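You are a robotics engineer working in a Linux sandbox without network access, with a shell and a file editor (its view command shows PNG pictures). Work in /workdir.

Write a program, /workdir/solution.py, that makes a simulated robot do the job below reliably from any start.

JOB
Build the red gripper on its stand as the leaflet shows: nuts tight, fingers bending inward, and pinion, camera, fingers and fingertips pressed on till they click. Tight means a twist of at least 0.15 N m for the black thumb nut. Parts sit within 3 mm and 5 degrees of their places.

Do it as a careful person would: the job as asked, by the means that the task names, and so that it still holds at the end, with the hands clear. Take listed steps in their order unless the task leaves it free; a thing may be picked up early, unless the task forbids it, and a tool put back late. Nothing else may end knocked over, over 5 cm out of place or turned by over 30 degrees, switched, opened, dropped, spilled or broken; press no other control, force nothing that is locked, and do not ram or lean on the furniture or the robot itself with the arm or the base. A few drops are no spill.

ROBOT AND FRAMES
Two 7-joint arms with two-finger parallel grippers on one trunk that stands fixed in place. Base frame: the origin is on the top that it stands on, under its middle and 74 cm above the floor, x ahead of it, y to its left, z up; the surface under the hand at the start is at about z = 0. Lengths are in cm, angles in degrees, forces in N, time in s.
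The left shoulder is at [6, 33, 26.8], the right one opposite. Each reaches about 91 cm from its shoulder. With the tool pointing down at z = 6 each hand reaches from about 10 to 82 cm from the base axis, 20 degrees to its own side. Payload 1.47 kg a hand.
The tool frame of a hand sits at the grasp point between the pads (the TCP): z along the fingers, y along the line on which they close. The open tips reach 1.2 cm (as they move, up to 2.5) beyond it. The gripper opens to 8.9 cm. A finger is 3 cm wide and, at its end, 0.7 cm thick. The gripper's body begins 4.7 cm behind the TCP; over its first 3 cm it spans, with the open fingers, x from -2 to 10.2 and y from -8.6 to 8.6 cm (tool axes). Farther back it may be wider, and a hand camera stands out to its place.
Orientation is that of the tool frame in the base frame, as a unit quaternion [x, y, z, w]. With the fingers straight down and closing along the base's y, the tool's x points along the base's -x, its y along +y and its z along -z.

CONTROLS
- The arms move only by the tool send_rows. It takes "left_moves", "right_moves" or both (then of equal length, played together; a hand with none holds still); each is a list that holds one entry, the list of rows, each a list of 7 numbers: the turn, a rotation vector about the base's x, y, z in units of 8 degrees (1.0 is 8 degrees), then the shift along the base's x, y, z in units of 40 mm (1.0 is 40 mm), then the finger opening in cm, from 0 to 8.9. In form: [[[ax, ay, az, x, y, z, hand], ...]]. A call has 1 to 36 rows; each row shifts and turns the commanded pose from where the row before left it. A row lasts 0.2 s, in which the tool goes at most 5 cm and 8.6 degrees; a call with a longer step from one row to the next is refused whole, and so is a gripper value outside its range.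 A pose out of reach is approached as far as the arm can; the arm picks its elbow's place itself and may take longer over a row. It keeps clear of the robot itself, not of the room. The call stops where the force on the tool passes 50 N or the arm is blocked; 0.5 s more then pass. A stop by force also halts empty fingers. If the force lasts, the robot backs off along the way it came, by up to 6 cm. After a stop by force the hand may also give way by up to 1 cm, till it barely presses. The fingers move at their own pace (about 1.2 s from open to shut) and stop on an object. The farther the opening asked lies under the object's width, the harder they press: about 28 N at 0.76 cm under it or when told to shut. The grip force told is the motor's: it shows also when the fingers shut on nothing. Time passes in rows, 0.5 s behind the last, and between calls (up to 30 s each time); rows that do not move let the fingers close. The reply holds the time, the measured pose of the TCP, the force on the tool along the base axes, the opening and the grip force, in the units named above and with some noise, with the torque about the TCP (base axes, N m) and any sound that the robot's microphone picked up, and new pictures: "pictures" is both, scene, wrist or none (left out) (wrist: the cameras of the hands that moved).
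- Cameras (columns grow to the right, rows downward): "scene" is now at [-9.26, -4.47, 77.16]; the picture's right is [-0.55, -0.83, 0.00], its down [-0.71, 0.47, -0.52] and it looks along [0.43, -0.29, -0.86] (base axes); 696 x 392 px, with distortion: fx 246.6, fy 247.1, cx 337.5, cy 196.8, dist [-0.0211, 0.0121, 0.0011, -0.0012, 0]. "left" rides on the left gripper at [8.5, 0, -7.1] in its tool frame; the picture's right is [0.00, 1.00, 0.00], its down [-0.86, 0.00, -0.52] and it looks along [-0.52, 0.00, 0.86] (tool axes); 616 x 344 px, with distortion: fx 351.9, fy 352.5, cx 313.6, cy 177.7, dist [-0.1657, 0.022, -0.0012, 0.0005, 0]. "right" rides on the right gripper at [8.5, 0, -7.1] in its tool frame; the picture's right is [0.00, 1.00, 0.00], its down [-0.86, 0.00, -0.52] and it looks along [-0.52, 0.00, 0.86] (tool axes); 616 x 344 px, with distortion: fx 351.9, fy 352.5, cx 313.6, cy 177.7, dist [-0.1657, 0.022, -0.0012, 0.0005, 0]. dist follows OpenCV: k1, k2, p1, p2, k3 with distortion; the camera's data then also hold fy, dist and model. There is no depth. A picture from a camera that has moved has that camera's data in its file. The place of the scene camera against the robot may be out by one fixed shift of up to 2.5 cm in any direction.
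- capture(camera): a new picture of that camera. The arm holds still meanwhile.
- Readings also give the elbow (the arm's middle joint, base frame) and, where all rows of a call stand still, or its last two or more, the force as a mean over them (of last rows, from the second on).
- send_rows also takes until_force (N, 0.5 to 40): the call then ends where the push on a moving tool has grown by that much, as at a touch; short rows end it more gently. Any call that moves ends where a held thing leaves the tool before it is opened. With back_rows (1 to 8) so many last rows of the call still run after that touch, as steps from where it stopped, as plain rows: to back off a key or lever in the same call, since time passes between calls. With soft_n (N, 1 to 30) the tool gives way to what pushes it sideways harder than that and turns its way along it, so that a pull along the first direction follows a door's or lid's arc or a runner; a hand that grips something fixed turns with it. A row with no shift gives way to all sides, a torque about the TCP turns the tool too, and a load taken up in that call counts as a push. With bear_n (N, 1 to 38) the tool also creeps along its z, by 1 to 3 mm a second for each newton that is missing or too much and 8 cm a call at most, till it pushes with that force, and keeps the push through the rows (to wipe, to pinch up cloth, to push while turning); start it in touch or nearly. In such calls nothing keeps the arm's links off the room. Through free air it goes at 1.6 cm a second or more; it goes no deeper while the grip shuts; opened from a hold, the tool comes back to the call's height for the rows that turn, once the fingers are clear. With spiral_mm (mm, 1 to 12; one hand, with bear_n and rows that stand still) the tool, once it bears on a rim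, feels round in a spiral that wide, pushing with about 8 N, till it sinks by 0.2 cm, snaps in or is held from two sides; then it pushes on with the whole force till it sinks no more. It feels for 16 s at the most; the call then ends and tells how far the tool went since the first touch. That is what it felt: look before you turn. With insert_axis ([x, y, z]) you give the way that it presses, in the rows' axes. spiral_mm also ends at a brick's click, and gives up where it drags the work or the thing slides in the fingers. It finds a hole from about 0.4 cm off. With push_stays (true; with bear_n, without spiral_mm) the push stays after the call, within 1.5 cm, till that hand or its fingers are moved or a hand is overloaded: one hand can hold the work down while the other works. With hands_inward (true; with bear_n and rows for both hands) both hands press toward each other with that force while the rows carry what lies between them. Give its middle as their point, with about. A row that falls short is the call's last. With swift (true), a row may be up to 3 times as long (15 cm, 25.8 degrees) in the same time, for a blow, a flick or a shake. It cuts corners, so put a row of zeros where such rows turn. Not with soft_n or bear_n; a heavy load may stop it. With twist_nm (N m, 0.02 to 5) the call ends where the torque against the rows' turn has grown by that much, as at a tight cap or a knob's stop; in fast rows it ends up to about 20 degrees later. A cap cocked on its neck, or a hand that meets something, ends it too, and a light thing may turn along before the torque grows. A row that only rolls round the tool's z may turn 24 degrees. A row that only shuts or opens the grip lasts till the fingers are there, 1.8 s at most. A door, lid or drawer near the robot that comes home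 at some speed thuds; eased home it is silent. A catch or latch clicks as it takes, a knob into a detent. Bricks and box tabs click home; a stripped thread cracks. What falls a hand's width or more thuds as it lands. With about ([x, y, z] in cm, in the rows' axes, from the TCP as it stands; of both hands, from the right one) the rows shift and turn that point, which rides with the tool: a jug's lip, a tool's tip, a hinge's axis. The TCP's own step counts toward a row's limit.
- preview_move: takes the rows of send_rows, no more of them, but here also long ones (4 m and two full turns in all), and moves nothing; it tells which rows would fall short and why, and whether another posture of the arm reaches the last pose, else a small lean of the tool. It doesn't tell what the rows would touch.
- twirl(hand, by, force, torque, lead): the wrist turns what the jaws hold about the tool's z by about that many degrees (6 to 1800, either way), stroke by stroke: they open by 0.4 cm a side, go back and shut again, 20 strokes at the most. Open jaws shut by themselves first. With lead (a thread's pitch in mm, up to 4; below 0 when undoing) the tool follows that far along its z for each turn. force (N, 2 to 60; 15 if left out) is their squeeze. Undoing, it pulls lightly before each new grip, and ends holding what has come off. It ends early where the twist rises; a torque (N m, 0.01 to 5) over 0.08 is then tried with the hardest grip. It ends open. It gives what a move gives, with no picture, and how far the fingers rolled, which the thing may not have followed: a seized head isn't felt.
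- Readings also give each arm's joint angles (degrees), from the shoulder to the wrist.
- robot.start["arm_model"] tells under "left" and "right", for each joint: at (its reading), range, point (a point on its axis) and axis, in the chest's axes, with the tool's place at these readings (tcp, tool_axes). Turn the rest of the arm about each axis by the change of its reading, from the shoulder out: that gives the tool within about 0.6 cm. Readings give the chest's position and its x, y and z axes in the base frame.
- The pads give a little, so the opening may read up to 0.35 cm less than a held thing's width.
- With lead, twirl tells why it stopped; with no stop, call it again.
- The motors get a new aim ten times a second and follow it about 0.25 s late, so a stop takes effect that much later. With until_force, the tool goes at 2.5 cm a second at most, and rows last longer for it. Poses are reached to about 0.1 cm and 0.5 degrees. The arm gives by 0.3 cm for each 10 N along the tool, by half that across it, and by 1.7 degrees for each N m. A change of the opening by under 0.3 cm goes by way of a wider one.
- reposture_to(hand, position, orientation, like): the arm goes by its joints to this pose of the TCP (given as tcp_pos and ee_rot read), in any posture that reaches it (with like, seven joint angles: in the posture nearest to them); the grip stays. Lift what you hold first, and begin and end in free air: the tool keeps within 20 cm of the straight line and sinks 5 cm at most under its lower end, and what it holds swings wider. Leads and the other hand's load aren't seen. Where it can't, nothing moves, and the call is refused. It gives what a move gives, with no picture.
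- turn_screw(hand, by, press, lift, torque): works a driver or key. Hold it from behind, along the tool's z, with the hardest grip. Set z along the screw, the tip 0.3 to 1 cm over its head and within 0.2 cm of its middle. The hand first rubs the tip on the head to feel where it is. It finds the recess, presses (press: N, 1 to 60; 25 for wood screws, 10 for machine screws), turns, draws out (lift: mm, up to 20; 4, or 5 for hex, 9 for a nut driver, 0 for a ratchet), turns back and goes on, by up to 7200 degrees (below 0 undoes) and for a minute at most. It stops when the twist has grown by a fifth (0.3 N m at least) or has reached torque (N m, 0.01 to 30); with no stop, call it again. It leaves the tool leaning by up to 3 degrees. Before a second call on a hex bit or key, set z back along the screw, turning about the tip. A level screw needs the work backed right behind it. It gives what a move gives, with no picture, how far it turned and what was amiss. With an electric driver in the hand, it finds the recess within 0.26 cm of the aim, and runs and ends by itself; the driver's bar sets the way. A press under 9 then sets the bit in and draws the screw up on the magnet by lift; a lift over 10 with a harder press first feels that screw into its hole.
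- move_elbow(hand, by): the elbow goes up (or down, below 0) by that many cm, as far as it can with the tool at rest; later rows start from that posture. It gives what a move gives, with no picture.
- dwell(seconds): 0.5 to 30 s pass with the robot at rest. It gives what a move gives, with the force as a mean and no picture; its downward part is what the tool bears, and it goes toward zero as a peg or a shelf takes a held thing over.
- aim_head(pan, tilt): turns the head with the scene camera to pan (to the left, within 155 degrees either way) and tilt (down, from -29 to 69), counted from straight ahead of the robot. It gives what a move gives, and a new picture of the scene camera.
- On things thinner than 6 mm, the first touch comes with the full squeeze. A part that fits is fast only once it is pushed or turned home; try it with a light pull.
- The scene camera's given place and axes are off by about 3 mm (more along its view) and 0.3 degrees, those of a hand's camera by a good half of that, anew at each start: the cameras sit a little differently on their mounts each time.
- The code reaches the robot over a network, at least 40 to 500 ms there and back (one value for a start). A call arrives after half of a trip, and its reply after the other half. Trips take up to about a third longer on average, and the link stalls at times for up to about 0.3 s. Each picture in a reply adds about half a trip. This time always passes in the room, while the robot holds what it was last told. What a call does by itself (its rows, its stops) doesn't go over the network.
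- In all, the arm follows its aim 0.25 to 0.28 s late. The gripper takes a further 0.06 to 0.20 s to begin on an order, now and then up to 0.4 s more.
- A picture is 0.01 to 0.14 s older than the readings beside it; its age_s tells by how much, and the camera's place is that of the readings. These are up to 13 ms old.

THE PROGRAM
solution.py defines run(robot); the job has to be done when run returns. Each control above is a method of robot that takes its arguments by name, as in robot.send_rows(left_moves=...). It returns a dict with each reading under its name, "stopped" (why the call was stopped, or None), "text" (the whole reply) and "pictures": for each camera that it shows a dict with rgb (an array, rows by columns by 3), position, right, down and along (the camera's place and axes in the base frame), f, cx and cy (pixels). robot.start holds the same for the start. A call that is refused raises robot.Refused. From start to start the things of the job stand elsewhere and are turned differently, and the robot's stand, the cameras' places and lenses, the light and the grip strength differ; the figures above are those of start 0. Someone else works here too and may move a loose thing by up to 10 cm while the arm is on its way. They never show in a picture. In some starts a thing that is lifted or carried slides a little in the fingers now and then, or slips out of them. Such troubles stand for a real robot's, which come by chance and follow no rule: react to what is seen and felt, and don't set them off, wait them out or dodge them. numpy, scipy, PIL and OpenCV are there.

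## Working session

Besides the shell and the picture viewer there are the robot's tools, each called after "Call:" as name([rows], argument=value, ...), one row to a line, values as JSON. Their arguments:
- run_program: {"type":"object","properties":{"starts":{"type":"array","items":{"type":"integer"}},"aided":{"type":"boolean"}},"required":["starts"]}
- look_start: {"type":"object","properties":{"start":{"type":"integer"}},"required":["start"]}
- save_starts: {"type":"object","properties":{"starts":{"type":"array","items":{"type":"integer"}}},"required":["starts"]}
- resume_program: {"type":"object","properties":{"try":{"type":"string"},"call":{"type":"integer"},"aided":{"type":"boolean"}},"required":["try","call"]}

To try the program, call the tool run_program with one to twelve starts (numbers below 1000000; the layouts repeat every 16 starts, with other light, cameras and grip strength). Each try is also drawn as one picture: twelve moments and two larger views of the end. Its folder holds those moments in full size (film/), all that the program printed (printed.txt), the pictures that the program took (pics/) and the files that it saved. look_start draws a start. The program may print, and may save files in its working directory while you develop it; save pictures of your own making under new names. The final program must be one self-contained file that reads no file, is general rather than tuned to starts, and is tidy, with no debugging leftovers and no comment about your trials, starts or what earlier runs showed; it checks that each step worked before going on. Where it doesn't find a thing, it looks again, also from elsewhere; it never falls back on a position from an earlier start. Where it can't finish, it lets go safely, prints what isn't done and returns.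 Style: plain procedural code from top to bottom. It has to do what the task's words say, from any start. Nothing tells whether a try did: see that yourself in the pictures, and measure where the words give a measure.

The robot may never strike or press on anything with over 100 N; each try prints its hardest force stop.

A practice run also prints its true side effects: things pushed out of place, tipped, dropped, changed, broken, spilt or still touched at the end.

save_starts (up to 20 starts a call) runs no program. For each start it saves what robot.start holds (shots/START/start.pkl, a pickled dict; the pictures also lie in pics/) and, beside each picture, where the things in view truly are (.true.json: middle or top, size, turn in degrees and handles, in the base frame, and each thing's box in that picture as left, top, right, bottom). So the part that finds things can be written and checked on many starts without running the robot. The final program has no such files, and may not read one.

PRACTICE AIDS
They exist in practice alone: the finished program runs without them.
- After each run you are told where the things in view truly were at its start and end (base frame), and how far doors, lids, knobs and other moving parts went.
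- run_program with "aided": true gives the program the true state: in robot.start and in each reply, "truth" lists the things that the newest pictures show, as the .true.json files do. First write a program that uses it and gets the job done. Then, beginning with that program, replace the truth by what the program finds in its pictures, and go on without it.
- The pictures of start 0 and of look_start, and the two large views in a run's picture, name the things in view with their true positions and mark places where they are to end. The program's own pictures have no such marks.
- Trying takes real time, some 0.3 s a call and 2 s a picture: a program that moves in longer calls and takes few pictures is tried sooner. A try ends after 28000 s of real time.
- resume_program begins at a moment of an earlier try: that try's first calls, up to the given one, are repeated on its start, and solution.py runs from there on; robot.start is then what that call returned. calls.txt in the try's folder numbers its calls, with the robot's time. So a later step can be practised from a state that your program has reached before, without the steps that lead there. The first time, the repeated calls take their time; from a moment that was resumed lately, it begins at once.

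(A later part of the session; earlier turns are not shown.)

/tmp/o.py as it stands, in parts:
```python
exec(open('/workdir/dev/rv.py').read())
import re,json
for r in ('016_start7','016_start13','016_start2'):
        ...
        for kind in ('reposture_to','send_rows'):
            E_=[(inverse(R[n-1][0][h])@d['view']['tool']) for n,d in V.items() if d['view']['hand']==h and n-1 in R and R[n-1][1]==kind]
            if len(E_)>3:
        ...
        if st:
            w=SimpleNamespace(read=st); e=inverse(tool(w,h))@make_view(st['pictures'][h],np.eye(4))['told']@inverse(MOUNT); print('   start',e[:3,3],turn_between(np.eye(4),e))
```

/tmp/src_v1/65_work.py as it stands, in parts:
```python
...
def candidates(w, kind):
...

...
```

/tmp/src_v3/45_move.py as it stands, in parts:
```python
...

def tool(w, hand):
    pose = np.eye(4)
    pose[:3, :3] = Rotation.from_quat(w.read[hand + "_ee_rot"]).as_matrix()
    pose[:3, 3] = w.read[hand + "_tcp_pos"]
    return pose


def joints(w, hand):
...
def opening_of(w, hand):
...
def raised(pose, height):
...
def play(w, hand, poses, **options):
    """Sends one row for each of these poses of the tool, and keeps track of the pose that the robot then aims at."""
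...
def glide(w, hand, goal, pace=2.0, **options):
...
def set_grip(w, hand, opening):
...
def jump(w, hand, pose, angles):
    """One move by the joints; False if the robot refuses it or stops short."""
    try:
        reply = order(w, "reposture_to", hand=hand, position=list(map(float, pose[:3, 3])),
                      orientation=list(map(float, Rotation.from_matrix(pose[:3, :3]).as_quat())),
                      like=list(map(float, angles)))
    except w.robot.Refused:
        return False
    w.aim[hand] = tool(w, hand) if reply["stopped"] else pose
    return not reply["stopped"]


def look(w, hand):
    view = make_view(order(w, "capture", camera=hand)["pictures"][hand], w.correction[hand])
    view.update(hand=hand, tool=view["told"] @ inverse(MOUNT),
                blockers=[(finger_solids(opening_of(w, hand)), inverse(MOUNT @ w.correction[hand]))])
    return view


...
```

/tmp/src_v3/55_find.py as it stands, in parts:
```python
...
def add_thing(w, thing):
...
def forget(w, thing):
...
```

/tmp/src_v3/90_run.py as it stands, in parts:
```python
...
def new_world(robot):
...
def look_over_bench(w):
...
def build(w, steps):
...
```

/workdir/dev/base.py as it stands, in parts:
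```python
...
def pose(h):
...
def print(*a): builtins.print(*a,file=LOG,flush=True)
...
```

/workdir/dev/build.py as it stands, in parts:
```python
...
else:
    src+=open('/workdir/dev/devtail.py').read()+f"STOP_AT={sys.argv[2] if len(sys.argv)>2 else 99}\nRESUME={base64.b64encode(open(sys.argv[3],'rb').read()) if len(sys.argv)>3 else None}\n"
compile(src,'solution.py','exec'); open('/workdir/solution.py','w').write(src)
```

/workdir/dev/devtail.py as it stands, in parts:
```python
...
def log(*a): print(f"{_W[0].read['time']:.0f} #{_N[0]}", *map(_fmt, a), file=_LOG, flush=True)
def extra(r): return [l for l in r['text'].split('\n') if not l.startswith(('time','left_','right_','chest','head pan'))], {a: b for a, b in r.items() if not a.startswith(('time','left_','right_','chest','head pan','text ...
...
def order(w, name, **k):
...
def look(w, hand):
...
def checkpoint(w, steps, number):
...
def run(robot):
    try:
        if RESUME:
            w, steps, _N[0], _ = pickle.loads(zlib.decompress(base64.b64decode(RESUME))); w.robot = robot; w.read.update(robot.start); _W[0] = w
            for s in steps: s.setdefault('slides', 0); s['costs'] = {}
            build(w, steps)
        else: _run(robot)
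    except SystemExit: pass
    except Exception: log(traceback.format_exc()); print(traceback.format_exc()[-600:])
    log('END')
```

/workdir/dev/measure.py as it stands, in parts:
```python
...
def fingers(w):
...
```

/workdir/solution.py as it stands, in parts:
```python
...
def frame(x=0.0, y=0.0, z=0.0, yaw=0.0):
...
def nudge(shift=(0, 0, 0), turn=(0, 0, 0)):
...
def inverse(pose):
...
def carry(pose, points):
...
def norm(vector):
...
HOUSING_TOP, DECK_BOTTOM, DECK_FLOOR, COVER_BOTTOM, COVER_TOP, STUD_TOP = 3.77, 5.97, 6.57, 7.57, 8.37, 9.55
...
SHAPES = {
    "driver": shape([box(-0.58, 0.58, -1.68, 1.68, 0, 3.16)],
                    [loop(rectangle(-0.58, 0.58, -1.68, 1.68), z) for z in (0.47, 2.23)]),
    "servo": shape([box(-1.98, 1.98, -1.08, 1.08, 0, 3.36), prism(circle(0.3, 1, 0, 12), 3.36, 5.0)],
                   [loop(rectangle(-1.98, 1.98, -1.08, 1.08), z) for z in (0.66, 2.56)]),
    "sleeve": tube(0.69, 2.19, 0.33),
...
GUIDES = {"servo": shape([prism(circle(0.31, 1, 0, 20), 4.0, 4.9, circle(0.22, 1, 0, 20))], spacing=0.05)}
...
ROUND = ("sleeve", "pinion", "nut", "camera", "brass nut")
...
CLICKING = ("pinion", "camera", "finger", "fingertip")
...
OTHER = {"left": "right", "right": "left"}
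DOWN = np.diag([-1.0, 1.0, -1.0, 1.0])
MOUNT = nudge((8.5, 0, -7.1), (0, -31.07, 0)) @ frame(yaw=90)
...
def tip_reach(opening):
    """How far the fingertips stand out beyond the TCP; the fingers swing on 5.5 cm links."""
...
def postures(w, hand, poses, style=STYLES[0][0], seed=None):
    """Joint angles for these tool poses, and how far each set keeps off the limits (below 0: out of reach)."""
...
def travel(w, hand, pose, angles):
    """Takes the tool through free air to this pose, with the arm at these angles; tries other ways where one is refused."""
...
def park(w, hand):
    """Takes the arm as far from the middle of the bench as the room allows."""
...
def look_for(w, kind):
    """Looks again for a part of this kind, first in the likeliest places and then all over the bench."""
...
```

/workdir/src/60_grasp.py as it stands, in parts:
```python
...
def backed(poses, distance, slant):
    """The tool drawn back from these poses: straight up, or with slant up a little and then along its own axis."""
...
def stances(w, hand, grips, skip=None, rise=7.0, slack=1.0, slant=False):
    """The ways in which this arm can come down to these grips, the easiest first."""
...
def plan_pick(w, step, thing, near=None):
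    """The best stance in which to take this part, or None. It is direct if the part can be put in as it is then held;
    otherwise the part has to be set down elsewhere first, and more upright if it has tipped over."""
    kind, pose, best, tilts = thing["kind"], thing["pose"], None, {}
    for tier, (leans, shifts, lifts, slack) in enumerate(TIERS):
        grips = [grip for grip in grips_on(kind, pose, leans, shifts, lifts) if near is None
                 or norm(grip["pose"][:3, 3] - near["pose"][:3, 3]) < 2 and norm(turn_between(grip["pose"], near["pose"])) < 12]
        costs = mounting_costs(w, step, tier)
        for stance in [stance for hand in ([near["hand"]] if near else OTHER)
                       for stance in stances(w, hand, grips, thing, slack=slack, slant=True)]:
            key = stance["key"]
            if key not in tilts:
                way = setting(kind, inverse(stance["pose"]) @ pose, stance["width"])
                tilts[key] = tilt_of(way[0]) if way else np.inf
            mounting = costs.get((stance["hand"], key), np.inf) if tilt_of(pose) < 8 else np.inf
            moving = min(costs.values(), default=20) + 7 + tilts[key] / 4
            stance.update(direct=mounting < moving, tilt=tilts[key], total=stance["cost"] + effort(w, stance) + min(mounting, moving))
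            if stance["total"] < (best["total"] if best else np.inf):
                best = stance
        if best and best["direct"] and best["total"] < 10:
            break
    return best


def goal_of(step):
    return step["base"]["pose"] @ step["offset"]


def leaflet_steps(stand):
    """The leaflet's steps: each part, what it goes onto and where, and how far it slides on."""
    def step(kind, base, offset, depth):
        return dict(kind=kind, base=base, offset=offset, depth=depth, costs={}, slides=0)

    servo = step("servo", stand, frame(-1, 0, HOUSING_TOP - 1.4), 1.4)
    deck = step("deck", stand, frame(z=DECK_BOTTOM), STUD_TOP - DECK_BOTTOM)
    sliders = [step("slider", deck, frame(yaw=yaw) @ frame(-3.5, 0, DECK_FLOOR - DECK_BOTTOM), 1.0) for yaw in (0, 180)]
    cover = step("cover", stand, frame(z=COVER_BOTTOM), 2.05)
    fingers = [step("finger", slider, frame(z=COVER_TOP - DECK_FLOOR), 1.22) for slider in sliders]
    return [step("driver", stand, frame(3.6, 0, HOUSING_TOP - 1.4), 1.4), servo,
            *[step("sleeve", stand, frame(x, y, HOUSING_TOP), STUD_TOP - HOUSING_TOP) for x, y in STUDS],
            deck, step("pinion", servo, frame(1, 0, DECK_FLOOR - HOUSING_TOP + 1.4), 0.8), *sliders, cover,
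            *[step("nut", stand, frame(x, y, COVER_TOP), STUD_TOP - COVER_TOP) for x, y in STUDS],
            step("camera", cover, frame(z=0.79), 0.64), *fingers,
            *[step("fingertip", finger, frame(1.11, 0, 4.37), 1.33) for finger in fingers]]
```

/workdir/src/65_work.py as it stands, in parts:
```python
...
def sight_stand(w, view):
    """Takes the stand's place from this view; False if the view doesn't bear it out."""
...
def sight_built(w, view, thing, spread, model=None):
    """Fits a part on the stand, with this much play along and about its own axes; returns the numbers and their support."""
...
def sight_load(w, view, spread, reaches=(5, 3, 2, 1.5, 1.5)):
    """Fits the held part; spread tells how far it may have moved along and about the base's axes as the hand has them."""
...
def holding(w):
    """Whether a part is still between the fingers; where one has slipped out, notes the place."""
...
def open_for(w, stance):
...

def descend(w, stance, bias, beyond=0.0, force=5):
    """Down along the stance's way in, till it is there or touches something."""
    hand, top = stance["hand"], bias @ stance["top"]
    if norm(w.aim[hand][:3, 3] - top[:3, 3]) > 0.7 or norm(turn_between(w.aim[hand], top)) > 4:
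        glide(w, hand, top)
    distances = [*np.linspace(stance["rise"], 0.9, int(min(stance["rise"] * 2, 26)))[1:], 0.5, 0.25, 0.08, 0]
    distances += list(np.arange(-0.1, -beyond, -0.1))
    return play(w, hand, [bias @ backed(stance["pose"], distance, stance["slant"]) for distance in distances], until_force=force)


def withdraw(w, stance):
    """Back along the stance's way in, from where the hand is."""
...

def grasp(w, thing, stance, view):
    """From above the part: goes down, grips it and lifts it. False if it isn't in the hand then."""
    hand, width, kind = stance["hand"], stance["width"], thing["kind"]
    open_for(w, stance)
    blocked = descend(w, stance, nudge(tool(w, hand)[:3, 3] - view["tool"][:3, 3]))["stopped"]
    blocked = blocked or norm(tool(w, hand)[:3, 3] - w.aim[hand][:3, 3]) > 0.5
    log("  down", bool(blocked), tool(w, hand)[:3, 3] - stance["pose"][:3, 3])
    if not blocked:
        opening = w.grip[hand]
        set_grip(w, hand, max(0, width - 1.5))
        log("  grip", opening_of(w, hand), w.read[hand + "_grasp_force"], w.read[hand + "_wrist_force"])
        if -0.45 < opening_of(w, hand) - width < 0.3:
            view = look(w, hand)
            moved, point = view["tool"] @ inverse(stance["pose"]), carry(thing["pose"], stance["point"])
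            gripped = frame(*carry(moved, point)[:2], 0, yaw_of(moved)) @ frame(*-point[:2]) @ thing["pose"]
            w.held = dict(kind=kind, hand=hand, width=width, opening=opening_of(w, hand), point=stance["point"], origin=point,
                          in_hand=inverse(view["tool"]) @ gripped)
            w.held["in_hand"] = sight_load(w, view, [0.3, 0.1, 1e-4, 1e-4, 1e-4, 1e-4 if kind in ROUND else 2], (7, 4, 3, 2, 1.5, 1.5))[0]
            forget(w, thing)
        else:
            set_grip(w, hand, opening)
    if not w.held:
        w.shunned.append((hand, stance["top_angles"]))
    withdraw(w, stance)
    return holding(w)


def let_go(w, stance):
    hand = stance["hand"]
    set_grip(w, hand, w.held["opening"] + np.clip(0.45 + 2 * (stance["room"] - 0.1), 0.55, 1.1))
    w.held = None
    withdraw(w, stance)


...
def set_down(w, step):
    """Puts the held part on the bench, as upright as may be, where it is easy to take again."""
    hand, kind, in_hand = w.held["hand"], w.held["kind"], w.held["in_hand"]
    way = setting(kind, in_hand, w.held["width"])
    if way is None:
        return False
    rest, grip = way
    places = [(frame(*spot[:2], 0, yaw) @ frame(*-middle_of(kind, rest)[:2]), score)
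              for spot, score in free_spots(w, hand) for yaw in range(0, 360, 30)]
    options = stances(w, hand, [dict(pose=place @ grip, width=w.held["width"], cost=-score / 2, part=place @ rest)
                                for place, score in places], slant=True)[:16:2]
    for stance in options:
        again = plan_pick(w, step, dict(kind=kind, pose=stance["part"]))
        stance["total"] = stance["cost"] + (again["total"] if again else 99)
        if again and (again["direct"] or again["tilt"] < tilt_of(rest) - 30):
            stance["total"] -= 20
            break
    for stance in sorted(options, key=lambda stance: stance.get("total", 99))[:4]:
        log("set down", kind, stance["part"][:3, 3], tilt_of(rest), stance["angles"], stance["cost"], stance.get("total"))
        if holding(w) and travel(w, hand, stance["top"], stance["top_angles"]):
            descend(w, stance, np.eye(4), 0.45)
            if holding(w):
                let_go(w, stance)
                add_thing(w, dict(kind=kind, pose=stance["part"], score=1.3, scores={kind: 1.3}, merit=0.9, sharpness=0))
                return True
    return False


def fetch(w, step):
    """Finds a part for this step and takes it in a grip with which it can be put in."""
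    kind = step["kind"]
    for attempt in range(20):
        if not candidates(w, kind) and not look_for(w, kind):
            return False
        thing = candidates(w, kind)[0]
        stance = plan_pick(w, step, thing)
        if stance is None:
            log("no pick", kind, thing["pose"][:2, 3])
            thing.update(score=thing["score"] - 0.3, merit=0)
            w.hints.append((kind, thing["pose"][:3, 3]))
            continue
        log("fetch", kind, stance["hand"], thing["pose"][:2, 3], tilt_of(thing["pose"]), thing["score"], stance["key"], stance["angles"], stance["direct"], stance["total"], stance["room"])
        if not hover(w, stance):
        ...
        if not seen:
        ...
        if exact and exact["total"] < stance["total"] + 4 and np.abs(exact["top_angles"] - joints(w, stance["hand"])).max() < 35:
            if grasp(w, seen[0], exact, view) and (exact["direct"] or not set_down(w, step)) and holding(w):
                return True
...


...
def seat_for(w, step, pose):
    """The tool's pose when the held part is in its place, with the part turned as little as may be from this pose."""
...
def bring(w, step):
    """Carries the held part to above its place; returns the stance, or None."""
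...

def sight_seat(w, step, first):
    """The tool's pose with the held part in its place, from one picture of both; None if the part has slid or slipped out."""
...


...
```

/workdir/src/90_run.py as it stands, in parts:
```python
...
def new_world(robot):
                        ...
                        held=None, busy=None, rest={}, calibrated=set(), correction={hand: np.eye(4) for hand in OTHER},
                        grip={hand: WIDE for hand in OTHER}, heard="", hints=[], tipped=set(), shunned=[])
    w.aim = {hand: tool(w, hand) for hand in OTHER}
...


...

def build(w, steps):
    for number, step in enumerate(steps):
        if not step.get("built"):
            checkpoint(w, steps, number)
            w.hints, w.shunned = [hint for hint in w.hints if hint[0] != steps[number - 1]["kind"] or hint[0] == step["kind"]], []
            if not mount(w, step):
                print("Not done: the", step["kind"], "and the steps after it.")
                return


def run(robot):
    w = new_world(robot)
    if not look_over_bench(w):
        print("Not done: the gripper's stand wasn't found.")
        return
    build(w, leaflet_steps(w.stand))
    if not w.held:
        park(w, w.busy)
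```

```bash
cd /workdir && sed -i 's/^import re,json/import re,json,os/' /tmp/o.py && python3 /tmp/o.py
```

```text
016_start7 left reposture_to 60 tool-frame mean [ 0.019 -0.001 -0.025  0.005 -0.081 -0.065] sd [0.073 0.062 0.025 0.078 0.114 0.055]
016_start7 left send_rows 32 tool-frame mean [ 0.009  0.002 -0.036 -0.012 -0.099 -0.085] sd [0.065 0.067 0.025 0.08  0.092 0.047]
   start [-0.107  0.043 -0.018] [ 0.092 -0.053 -0.098]
016_start7 right reposture_to 24 tool-frame mean [ 0.008 -0.     0.052 -0.008 -0.083 -0.071] sd [0.037 0.037 0.032 0.068 0.071 0.057]
016_start7 right send_rows 12 tool-frame mean [ 0.011 -0.002  0.044 -0.02  -0.116 -0.064] sd [0.024 0.035 0.029 0.071 0.088 0.041]
   start [0.    0.052 0.06 ] [ 0.067  0.003 -0.072]
016_start13 left reposture_to 13 tool-frame mean [-0.004 -0.021 -0.033 -0.03  -0.097  0.012] sd [0.069 0.088 0.033 0.079 0.039 0.168]
   start [ 0.017  0.095 -0.035] [ 0.061 -0.102 -0.018]
016_start13 right reposture_to 87 tool-frame mean [-0.009  0.023  0.065  0.016 -0.047 -0.016] sd [0.036 0.046 0.027 0.072 0.079 0.089]
016_start13 right send_rows 50 tool-frame mean [-0.004  0.024  0.069  0.008 -0.05  -0.019] sd [0.035 0.039 0.018 0.055 0.06  0.046]
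   start [ 0.06  -0.015  0.046] [-0.015 -0.161 -0.019]
016_start2 left reposture_to 102 tool-frame mean [ 0.003 -0.001 -0.036  0.008 -0.061  0.054] sd [0.076 0.091 0.03  0.088 0.09  0.071]
016_start2 left send_rows 27 tool-frame mean [ 0.014 -0.025 -0.03   0.012 -0.057  0.049] sd [0.077 0.083 0.018 0.044 0.037 0.036]
   start [ 0.016  0.088 -0.035] [ 0.012 -0.035  0.068]
016_start2 right reposture_to 36 tool-frame mean [-0.013 -0.022  0.07  -0.013 -0.065  0.026] sd [0.036 0.04  0.031 0.059 0.056 0.067]
016_start2 right send_rows 9 tool-frame mean [-0.01  -0.008  0.076  0.007 -0.044  0.05 ] sd [0.032 0.038 0.016 0.028 0.036 0.034]
   start [ 0.063 -0.015  0.042] [ 0.015 -0.056  0.087]
```

```bash
cd /workdir && sed -i "s/E_=\[(inverse(R\[n-1\]\[0\]\[h\])@d\['view'\]\['tool'\]) for/E_=[nudge(d['view']['tool'][:3,3]-R[n-1][0][h][:3,3],turn_between(R[n-1][0][h],d['view']['tool'])) for/; s/e=inverse(tool(w,h))@make_view(st\['pictures'\]\[h\],np.eye(4))\['told'\]@inverse(MOUNT);/T=make_view(st['pictures'][h],np.eye(4))['told']@inverse(MOUNT); e=nudge(T[:3,3]-tool(w,h)[:3,3],turn_between(tool(w,h),T));/; s/tool-frame/base-frame/" /tmp/o.py && python3 /tmp/o.py; grep -m1 "'pictures'" runs/016_start7/texts.txt | head -c 300; sed -n 1,30p src/50_bench.py
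```

```text
016_start7 left reposture_to 60 base-frame mean [ 0.086  0.022  0.026 -0.057  0.089  0.067] sd [0.028 0.027 0.025 0.086 0.083 0.055]
016_start7 left send_rows 32 base-frame mean [ 0.087  0.026  0.035 -0.064  0.09   0.087] sd [0.02  0.02  0.022 0.081 0.075 0.049]
   start [0.107 0.043 0.018] [-0.092 -0.053  0.098]
016_start7 right reposture_to 24 base-frame mean [-0.021  0.032 -0.054 -0.055  0.077  0.073] sd [0.03  0.02  0.03  0.07  0.051 0.055]
016_start7 right send_rows 12 base-frame mean [-0.008  0.033 -0.046 -0.103  0.092  0.066] sd [0.012 0.025 0.027 0.057 0.063 0.045]
   start [-0.     0.052 -0.06 ] [-0.067  0.003  0.072]
016_start13 left reposture_to 13 base-frame mean [-0.041  0.095  0.036 -0.041  0.014 -0.002] sd [0.021 0.042 0.031 0.071 0.09  0.177]
   start [-0.017  0.095  0.035] [-0.061 -0.102  0.018]
016_start13 right reposture_to 87 base-frame mean [-0.047 -0.022 -0.064 -0.007 -0.024  0.019] sd [0.028 0.025 0.027 0.082 0.083 0.089]
016_start13 right send_rows 50 base-frame mean [-0.053 -0.018 -0.067 -0.021 -0.009  0.019] sd [0.017 0.016 0.017 0.075 0.056 0.045]
   start [-0.06  -0.015 -0.046] [ 0.015 -0.161  0.019]
016_start2 left reposture_to 102 base-frame mean [-0.026  0.109  0.038 -0.008  0.019 -0.052] sd [0.024 0.029 0.03  0.094 0.101 0.073]
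016_start2 left send_rows 27 base-frame mean [-0.032  0.109  0.03  -0.008  0.02  -0.049] sd [0.022 0.017 0.018 0.056 0.056 0.036]
   start [-0.016  0.088  0.035] [-0.012 -0.035 -0.068]
016_start2 right reposture_to 36 base-frame mean [-0.052 -0.009 -0.068 -0.015  0.024 -0.025] sd [0.022 0.025 0.031 0.065 0.076 0.069]
016_start2 right send_rows 9 base-frame mean [-0.053  0.004 -0.072 -0.016  0.017 -0.05 ] sd [0.019 0.009 0.016 0.046 0.038 0.035]
   start [-0.063 -0.015 -0.042] [-0.015 -0.056 -0.087]
# ---------------------------------------------------------------- the bench, the wall and the leaflets

def shades(rgb, blur):
    """Brightness and two colour differences, all as logarithms."""
    red, green, blue = np.moveaxis(np.log(cv2.GaussianBlur(rgb.astype(np.float32), (0, 0), blur) + 8), -1, 0)
    return np.dstack([(red + green + blue) / 3, blue - red, green - (red + blue) / 2])


def find_bench(w):
    """The bench's frame (y toward the wall) and its bounds, from the head's camera."""
    pictures = [w.robot.start["pictures"]["scene"]]
    pictures += [order(w, "aim_head", pan=pan, tilt=62)["pictures"]["scene"] for pan in (60, -60, 0)]
    w.overviews = [overview(w, picture) for picture in pictures]
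    grid = np.dstack([*np.mgrid[-70:131, -140:141], np.zeros((201, 281))])
    front = (norm(grid - [15, 0, 0]) < 25) & (grid[..., 0] > 3)
    spots = [project(view, grid) for view in w.overviews]
    seen = [in_picture(view, at) & (carry(inverse(view["pose"]), grid)[..., 2] > 20) for view, at in zip(w.overviews, spots)]
    maps = [sample(shades(view["rgb"], 1.2), at) for view, at in zip(w.overviews, spots)]
    near = np.vstack([shade[front & inside] for shade, inside in zip(maps, seen)])
    colour = np.median(near[near[:, 1] > np.percentile(near[:, 1], 55)], axis=0)
    w.bench_shade = {None: colour}
    votes = sum(inside * np.where((np.abs(shade - colour) < [0.55, 0.11, 0.05]).all(-1), 1, -0.6)
                for shade, inside in zip(maps, seen))
    top = cv2.morphologyEx(np.uint8(votes > 0), cv2.MORPH_OPEN, np.ones((3, 3), np.uint8))
    labels, stats = cv2.connectedComponentsWithStats(cv2.dilate(top, np.ones((5, 5), np.uint8)))[1:3]
    points = grid[(top > 0) & (stats[labels, cv2.CC_STAT_AREA] > 500)]
    points = points + np.random.default_rng(0).uniform(-0.5, 0.5, points.shape)
    yaws = np.arange(-170, -10, 0.5)
    rows = [np.histogram(points @ frame(yaw=yaw)[:3, 1], np.arange(-200, 200))[0] for yaw in yaws]
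    w.bench = frame(yaw=yaws[(np.diff(rows) ** 2).sum(1).argmax()])
```

```bash
cd /workdir
python3 - <<'E'
p='src/45_move.py'; s=open(p).read()
s=s.replace('''    pose[:3, 3] = w.read[hand + "_tcp_pos"]
    return pose
''','''    pose[:3, 3] = w.read[hand + "_tcp_pos"] + offset_of(w, hand)
    return pose
''')
s=s.replace('''def tool(w, hand):''','''def offset_of(w, hand):
    """How far the tool's place as its camera tells it lies from its reading."""
    return np.median(w.offsets[hand], axis=0)


def tool(w, hand):''')
s=s.replace('''position=list(map(float, pose[:3, 3])),''','''position=list(map(float, pose[:3, 3] - offset_of(w, hand))),''')
s=s.replace('''inverse(MOUNT @ w.correction[hand]))])
    return view''','''inverse(MOUNT @ w.correction[hand]))])
    w.offsets[hand].append(view["tool"][:3, 3] - w.read[hand + "_tcp_pos"])
    return view''')
open(p,'w').write(s)

p='src/65_work.py'; s=open(p).read()
s=s.replace('''def descend(w, stance, bias, beyond=0.0, force=5):''','''def descend(w, stance, beyond=0.0, force=5):''')
s=s.replace('''    hand, top = stance["hand"], bias @ stance["top"]''','''    hand, top = stance["hand"], stance["top"]''')
s=s.replace('''[bias @ backed(stance["pose"]''','''[backed(stance["pose"]''')
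s=s.replace('''descend(w, stance, nudge(tool(w, hand)[:3, 3] - view["tool"][:3, 3]))["stopped"]''','''descend(w, stance)["stopped"]''')
s=s.replace('def grasp(w, thing, stance, view):','def grasp(w, thing, stance):').replace('grasp(w, seen[0], exact, view)','grasp(w, seen[0], exact)')
s=s.replace('descend(w, stance, np.eye(4), ','descend(w, stance, ')
a=s.index('def sight_seat'); 
s=s[:a]+'''def sight_seat(w, step, bases=()):
    """The tool's pose with the held part in its place, from one picture of both; None if the part has slid or slipped out."""
    if not holding(w):
        return None
    view = look(w, w.held["hand"])
    sight_stand(w, view)
    for base in bases:
        spread = [0.08, 0.08, 1e-4, 1e-4 if base["kind"] in ("servo", "pinion") else 0.3]
        numbers, support = sight_built(w, view, base, spread, GUIDES.get(base["kind"]))
        if support > 0.35:
            base["pose"] = base["pose"] @ frame(*numbers)
    slide = sight_load(w, view, [0.3, 1e-3, 1e-3, 1e-3, 1e-3, 1e-3], (9, 6, 4, 3, 2, 1.5, 1.5))[1][0]
    if abs(slide) > 0.22 + 0.05 * step["slides"]:
        log("SLID")
        step["slides"] += 1
        return None
    return seat_for(w, step, view["tool"] @ w.held["in_hand"])


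def line_up(w, step):
    """Sets the held part just over its place; returns the tool's pose for that place, or None."""
    seat = sight_seat(w, step, [base for base in (step["base"], step.get("beside")) if base and base is not w.stand])
    if seat is None:
        return None
    hand, goal = w.held["hand"], raised(seat, step["depth"] + 0.5)
    if not jump(w, hand, goal, postures(w, hand, goal, seed=joints(w, hand))[0][0]):
        glide(w, hand, goal, 1.0, until_force=5)
    return sight_seat(w, step)


def sink(w, step, seat, height, force):
    """From this height over the seat straight down, slowly at the rim and the bottom, till the push has grown by force.

    Returns how high over the seat the part has stopped."""
    hand, heights = w.held["hand"], [height, height]
    while heights[-1] > -0.3 - force / 25 and len(heights) < 36:
        at_rim = heights[-1] > step["depth"] - 0.25
        heights.append(heights[-1] - (0.05 if at_rim and force < 3 else 0.1 if at_rim or heights[-1] < 0.9 else 0.4))
    play(w, hand, [raised(seat, height) for height in heights], until_force=force)
    log("  sink", force, tool(w, hand)[:3, 3] - seat[:3, 3], w.read[hand + "_wrist_force"], w.read[hand + "_torque"], bool(w.read["stopped"]), w.heard)
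    return tool(w, hand)[2, 3] - seat[2, 3]


def push_on(w, step, left, force):
    """Goes on down from where the part is, this high over its seat, with more force."""
    return sink(w, step, raised(tool(w, w.held["hand"]), -left), left, force)


def lower_in(w, step, seat):
    """Lowers the held part into its place, feeling for the way in; returns how high over the seat it has stopped."""
    hand, depth, kind = w.held["hand"], step["depth"], step["kind"]
    if kind == "slider":
        for aside in (0, -0.04, 0.04, 0, -0.08, 0.08, -0.12, 0.12):
            left = sink(w, step, nudge(aside * goal_of(step)[:3, 1]) @ seat, depth + 0.25, 2)
            if left < depth - 0.2 or not holding(w):
                return push_on(w, step, left, 6) if left > 0.2 and holding(w) else left
    left = sink(w, step, seat, depth + 0.4, 4)
    if left > step["slack"] and holding(w) and "snap" not in w.heard:
        reply = play(w, hand, [w.aim[hand]] * 2, bear_n=10, spiral_mm=3, insert_axis=[0, 0, -1])
        left = tool(w, hand)[2, 3] - seat[2, 3]
        log("  spiral", tool(w, hand)[:3, 3] - seat[:3, 3], w.heard, extra(reply)[0])
    if kind in CLICKING and left <= step["slack"] and holding(w) and "snap" not in w.heard:
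        left = push_on(w, step, left, 12)
    return left


def insert(w, step):
    """Lines the held part up and lowers it into its place. False if it has slid or slipped out, or won't go in."""
    for _ in range(2):
        seat = line_up(w, step)
        if seat is None:
            return False
        hand, w.heard = w.held["hand"], ""
        left = lower_in(w, step, seat)
        if left <= step["slack"] or "snap" in w.heard or not holding(w):
            return holding(w)
        glide(w, hand, raised(w.aim[hand], step["depth"] + 2.5 - left), 1.0)
    return False


def screw_on(w, hand):
    """Turns the nut till it is tight; False if the twist never rose that far."""
    for _ in range(6):
        reply = order(w, "twirl", hand=hand, by=1800, force=15, torque=0.22, lead=0.8)
        log("  twirl", tool(w, hand)[:3, 3], extra(reply))
        w.aim[hand], w.grip[hand] = tool(w, hand), opening_of(w, hand)
        if reply["stopped"]:
            return "torque" in reply["stopped"]
    return False


def press_home(w, step, hand):
    """Presses on the top of a mounted part with the shut fingers."""
    corners = SHAPES[step["kind"]]["corners"]
    top = carry(step["pose"], corners[corners[:, 2] > corners[:, 2].max() - 0.01].mean(0))
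    grips = [dict(pose=frame(*top, yaw) @ DOWN @ nudge(turn=(0, lean, 0)) @ frame(1.4 * np.sign(lean), 0, -tip_reach(0)),
                  width=0, cost=abs(lean) / 5) for yaw in range(0, 360, 30) for lean in (0, 15, -15)]
    for stance in stances(w, hand, grips, step, rise=4, slack=0)[:3]:
        set_grip(w, hand, 0)
        if travel(w, hand, stance["top"], stance["top_angles"]):
            descend(w, stance, 0.85, 20)
            log("  pressed", tool(w, hand)[:3, 3] - stance["pose"][:3, 3], bool(w.read["stopped"]), w.heard)
            withdraw(w, stance)
            return


def seated(w, step, hand):
    """Whether a picture shows the part in its place; notes exactly where it is."""
    view = look(w, hand)
    step.update(pose=goal_of(step), built=True)
    add_thing(w, step)
    sight_stand(w, view)
    numbers, support = sight_built(w, view, step, [0.1, 0.1, 1e-4, 1e-4 if step["kind"] in ROUND else 1])
    if support > 0.4:
        step["pose"] = step["pose"] @ frame(*numbers)
    return support > (0.5 if step["kind"] in ("deck", "slider", "cover") else 0.25)


def take_off(w, step, stance, held):
    """Takes a part that sits badly off the stand again, in the grip that brought it."""
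    hand = stance["hand"]
    forget(w, step)
    step["built"] = False
    open_for(w, stance)
    if travel(w, hand, stance["top"], stance["top_angles"]):
        descend(w, stance)
        set_grip(w, hand, max(0, held["width"] - 1.5))
        w.held = held
        withdraw(w, stance)


def fasten(w, step, stance):
    """Tightens or presses home the part that the hand has put in, lets go and looks at it; False if it had to come off."""
    hand, kind, held = stance["hand"], step["kind"], w.held
    step["fast"] = screw_on(w, hand) if kind == "nut" else kind not in CLICKING or "snap" in w.heard
    let_go(w, stance)
    good = seated(w, step, hand)
    if not step["fast"] and kind in CLICKING or not good and kind not in CLICKING + ("nut",):
        press_home(w, step, hand)
        step["fast"] = kind not in CLICKING or "snap" in w.heard
        good = seated(w, step, hand)
    log("  fastened", step["fast"], good)
    if step["fast"] and (good or kind in CLICKING + ("nut",)) or step["removals"] > 1:
        step["fast"] = step["fast"] and (good or kind in CLICKING + ("nut",))
        return True
    step["removals"] += 1
    take_off(w, step, stance, held)
    return False


def mount(w, step):
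    """Does one step of the leaflet, over again where the part slides, slips out or won't go in."""
    for _ in range(10):
        if not fetch(w, step):
            return False
        stance = bring(w, step)
        if stance and insert(w, step) and fasten(w, step, stance):
            return True
        if stance and tool(w, stance["hand"])[2, 3] < stance["top"][2, 3] - 1 and norm((tool(w, stance["hand"]) - stance["top"])[:2, 3]) < 2:
            withdraw(w, stance)
        if holding(w) and not set_down(w, step) and holding(w):
            return False
    return False
'''
s=s.replace('''                let_go(w, stance)
                add_thing(w, dict(kind=kind, pose=stance["part"]''','''                let_go(w, stance)
                step["moves"] += 1
                add_thing(w, dict(kind=kind, pose=stance["part"]''')
s=s.replace('''        if not candidates(w, kind) and not look_for(w, kind):
            return False
        thing''','''        if step["moves"] > 12 or not candidates(w, kind) and not look_for(w, kind):
            return False
        thing''')
open(p,'w').write(s)

p='src/60_grasp.py'; s=open(p).read()
s=s.replace('''moving = min(costs.values(), default=20) + 7 + tilts[key] / 4''','''moving = min(costs.values(), default=20) + 7 + tilts[key] / 4 + 2 * step["moves"]''')
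s=s.replace('''def goal_of(step):
    return step["base"]["pose"] @ step["offset"]
''','''def goal_of(step):
    """Where the part belongs; a slider midway between its rail and the pinion."""
    base = step["base"]["pose"]
    aside = carry(inverse(base), step["beside"]["pose"][:3, 3])[1] / 2 if "beside" in step else 0
    return base @ frame(y=aside) @ step["offset"]
''')
s=s.replace('''    def step(kind, base, offset, depth):
        return dict(kind=kind, base=base, offset=offset, depth=depth, costs={}, slides=0)
''','''    def step(kind, base, offset, depth, **more):
        slack = 0.8 if kind == "nut" else 0.55 * depth if kind in CLICKING else 0.35
        return dict(kind=kind, base=base, offset=offset, depth=depth, slack=slack, costs={}, slides=0, moves=0, removals=0, **more)
''')
s=s.replace('''    sliders = [step("slider", deck, frame(yaw=yaw) @ frame(-3.5, 0, DECK_FLOOR - DECK_BOTTOM), 1.0) for yaw in (0, 180)]''','''    pinion = step("pinion", servo, frame(1, 0, DECK_FLOOR - HOUSING_TOP + 1.4), 0.8)
    sliders = [step("slider", deck, frame(yaw=yaw) @ frame(-3.5, 0, DECK_FLOOR - DECK_BOTTOM), 1.0, beside=pinion) for yaw in (0, 180)]''')
s=s.replace('''            deck, step("pinion", servo, frame(1, 0, DECK_FLOOR - HOUSING_TOP + 1.4), 0.8), *sliders, cover,''','''            deck, pinion, *sliders, cover,''')
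open(p,'w').write(s)

p='src/90_run.py'; s=open(p).read()
s=s.replace('''heard="", hints=[],''','''offsets={hand: [np.zeros(3)] for hand in OTHER}, heard="", hints=[],''')
a=s.index('def build')
s=s[:a]+'''def build(w, steps):
    """Takes the leaflet's steps in their order, as far as they work."""
    for number, step in enumerate(steps):
        if not step.get("built"):
            checkpoint(w, steps, number)
            w.hints, w.shunned = [hint for hint in w.hints if hint[0] != steps[number - 1]["kind"] or hint[0] == step["kind"]], []
            try:
                done = mount(w, step)
            except w.robot.Refused as refusal:
                print("The robot refused a move:", refusal)
                done = False
            if not done:
                return


def stand_back(w, steps):
    """Puts down what a hand may still hold and takes the arm away from the work."""
    if holding(w) and not set_down(w, next(step for step in steps if not step.get("built"))) and holding(w):
        hand = w.held["hand"]
        glide(w, hand, raised(w.aim[hand], -w.aim[hand][2, 3]), until_force=5)
        set_grip(w, hand, w.held["opening"] + 1)
        glide(w, hand, raised(w.aim[hand], 10))
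        w.held = None
    if w.busy:
        park(w, w.busy)


def report(steps):
    missing = [step["kind"] for step in steps if not step.get("built")]
    loose = [step["kind"] for step in steps if step.get("built") and not step.get("fast")]
    if missing:
        print("Not done: these parts are not on the stand:", ", ".join(missing))
    if loose:
        print("Not done: these parts may not be tight, clicked in or fully down:", ", ".join(loose))
    if not missing and not loose:
        print("The gripper is built.")


def run(robot):
    w = new_world(robot)
    if not look_over_bench(w):
        print("Not done: the gripper's stand wasn't found, so nothing was built.")
        return
    steps = leaflet_steps(w.stand)
    build(w, steps)
    stand_back(w, steps)
    report(steps)
'''
open(p,'w').write(s)
p='dev/devtail.py'; s=open(p).read()
s=s.replace("for s in steps: s.setdefault('slides', 0); s['costs'] = {}\n            build(w, steps)","for s in steps: s['costs'] = {}\n            build(w, steps); stand_back(w, steps); report(steps)")
open(p,'w').write(s)
E
grep -n "def forget" -A8 src/55_find.py; grep -n "def add_thing" -A14 src/55_find.py; grep -n "w.aim\b\|tool(w" src/50_bench.py src/55_find.py; python3 dev/build.py dev && python3 -m pyflakes solution.py 2>/dev/null | head
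```

```text
339:def forget(w, thing):
340-    w.things = [other for other in w.things if other is not thing]
341-
342-
343-def note_clutter(w, flat):
344-    """Marks on the ground map where the bench is bare (-1) and where something unnamed stands (1)."""
345-    named = np.any([cover_of(flat, thing["kind"], thing["pose"]) for thing in w.things], axis=0)
346-    strange = morph(flat["odd"] & ~grown(named, 5), cv2.MORPH_OPEN, 5)
347-    count, labels = cv2.connectedComponents(np.uint8(on_map(flat, strange, GRID)))
333:def add_thing(w, thing):
334-    thing["obstacles"] = [obstacle(solid, thing["pose"]) for solid in SHAPES[thing["kind"]]["solids"]]
335-    w.things = [other for other in w.things if other is not thing] + [thing]
336-    return thing
337-
338-
339-def forget(w, thing):
340-    w.things = [other for other in w.things if other is not thing]
341-
342-
343-def note_clutter(w, flat):
344-    """Marks on the ground map where the bench is bare (-1) and where something unnamed stands (1)."""
345-    named = np.any([cover_of(flat, thing["kind"], thing["pose"]) for thing in w.things], axis=0)
346-    strange = morph(flat["odd"] & ~grown(named, 5), cv2.MORPH_OPEN, 5)
347-    count, labels = cv2.connectedComponents(np.uint8(on_map(flat, strange, GRID)))
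```

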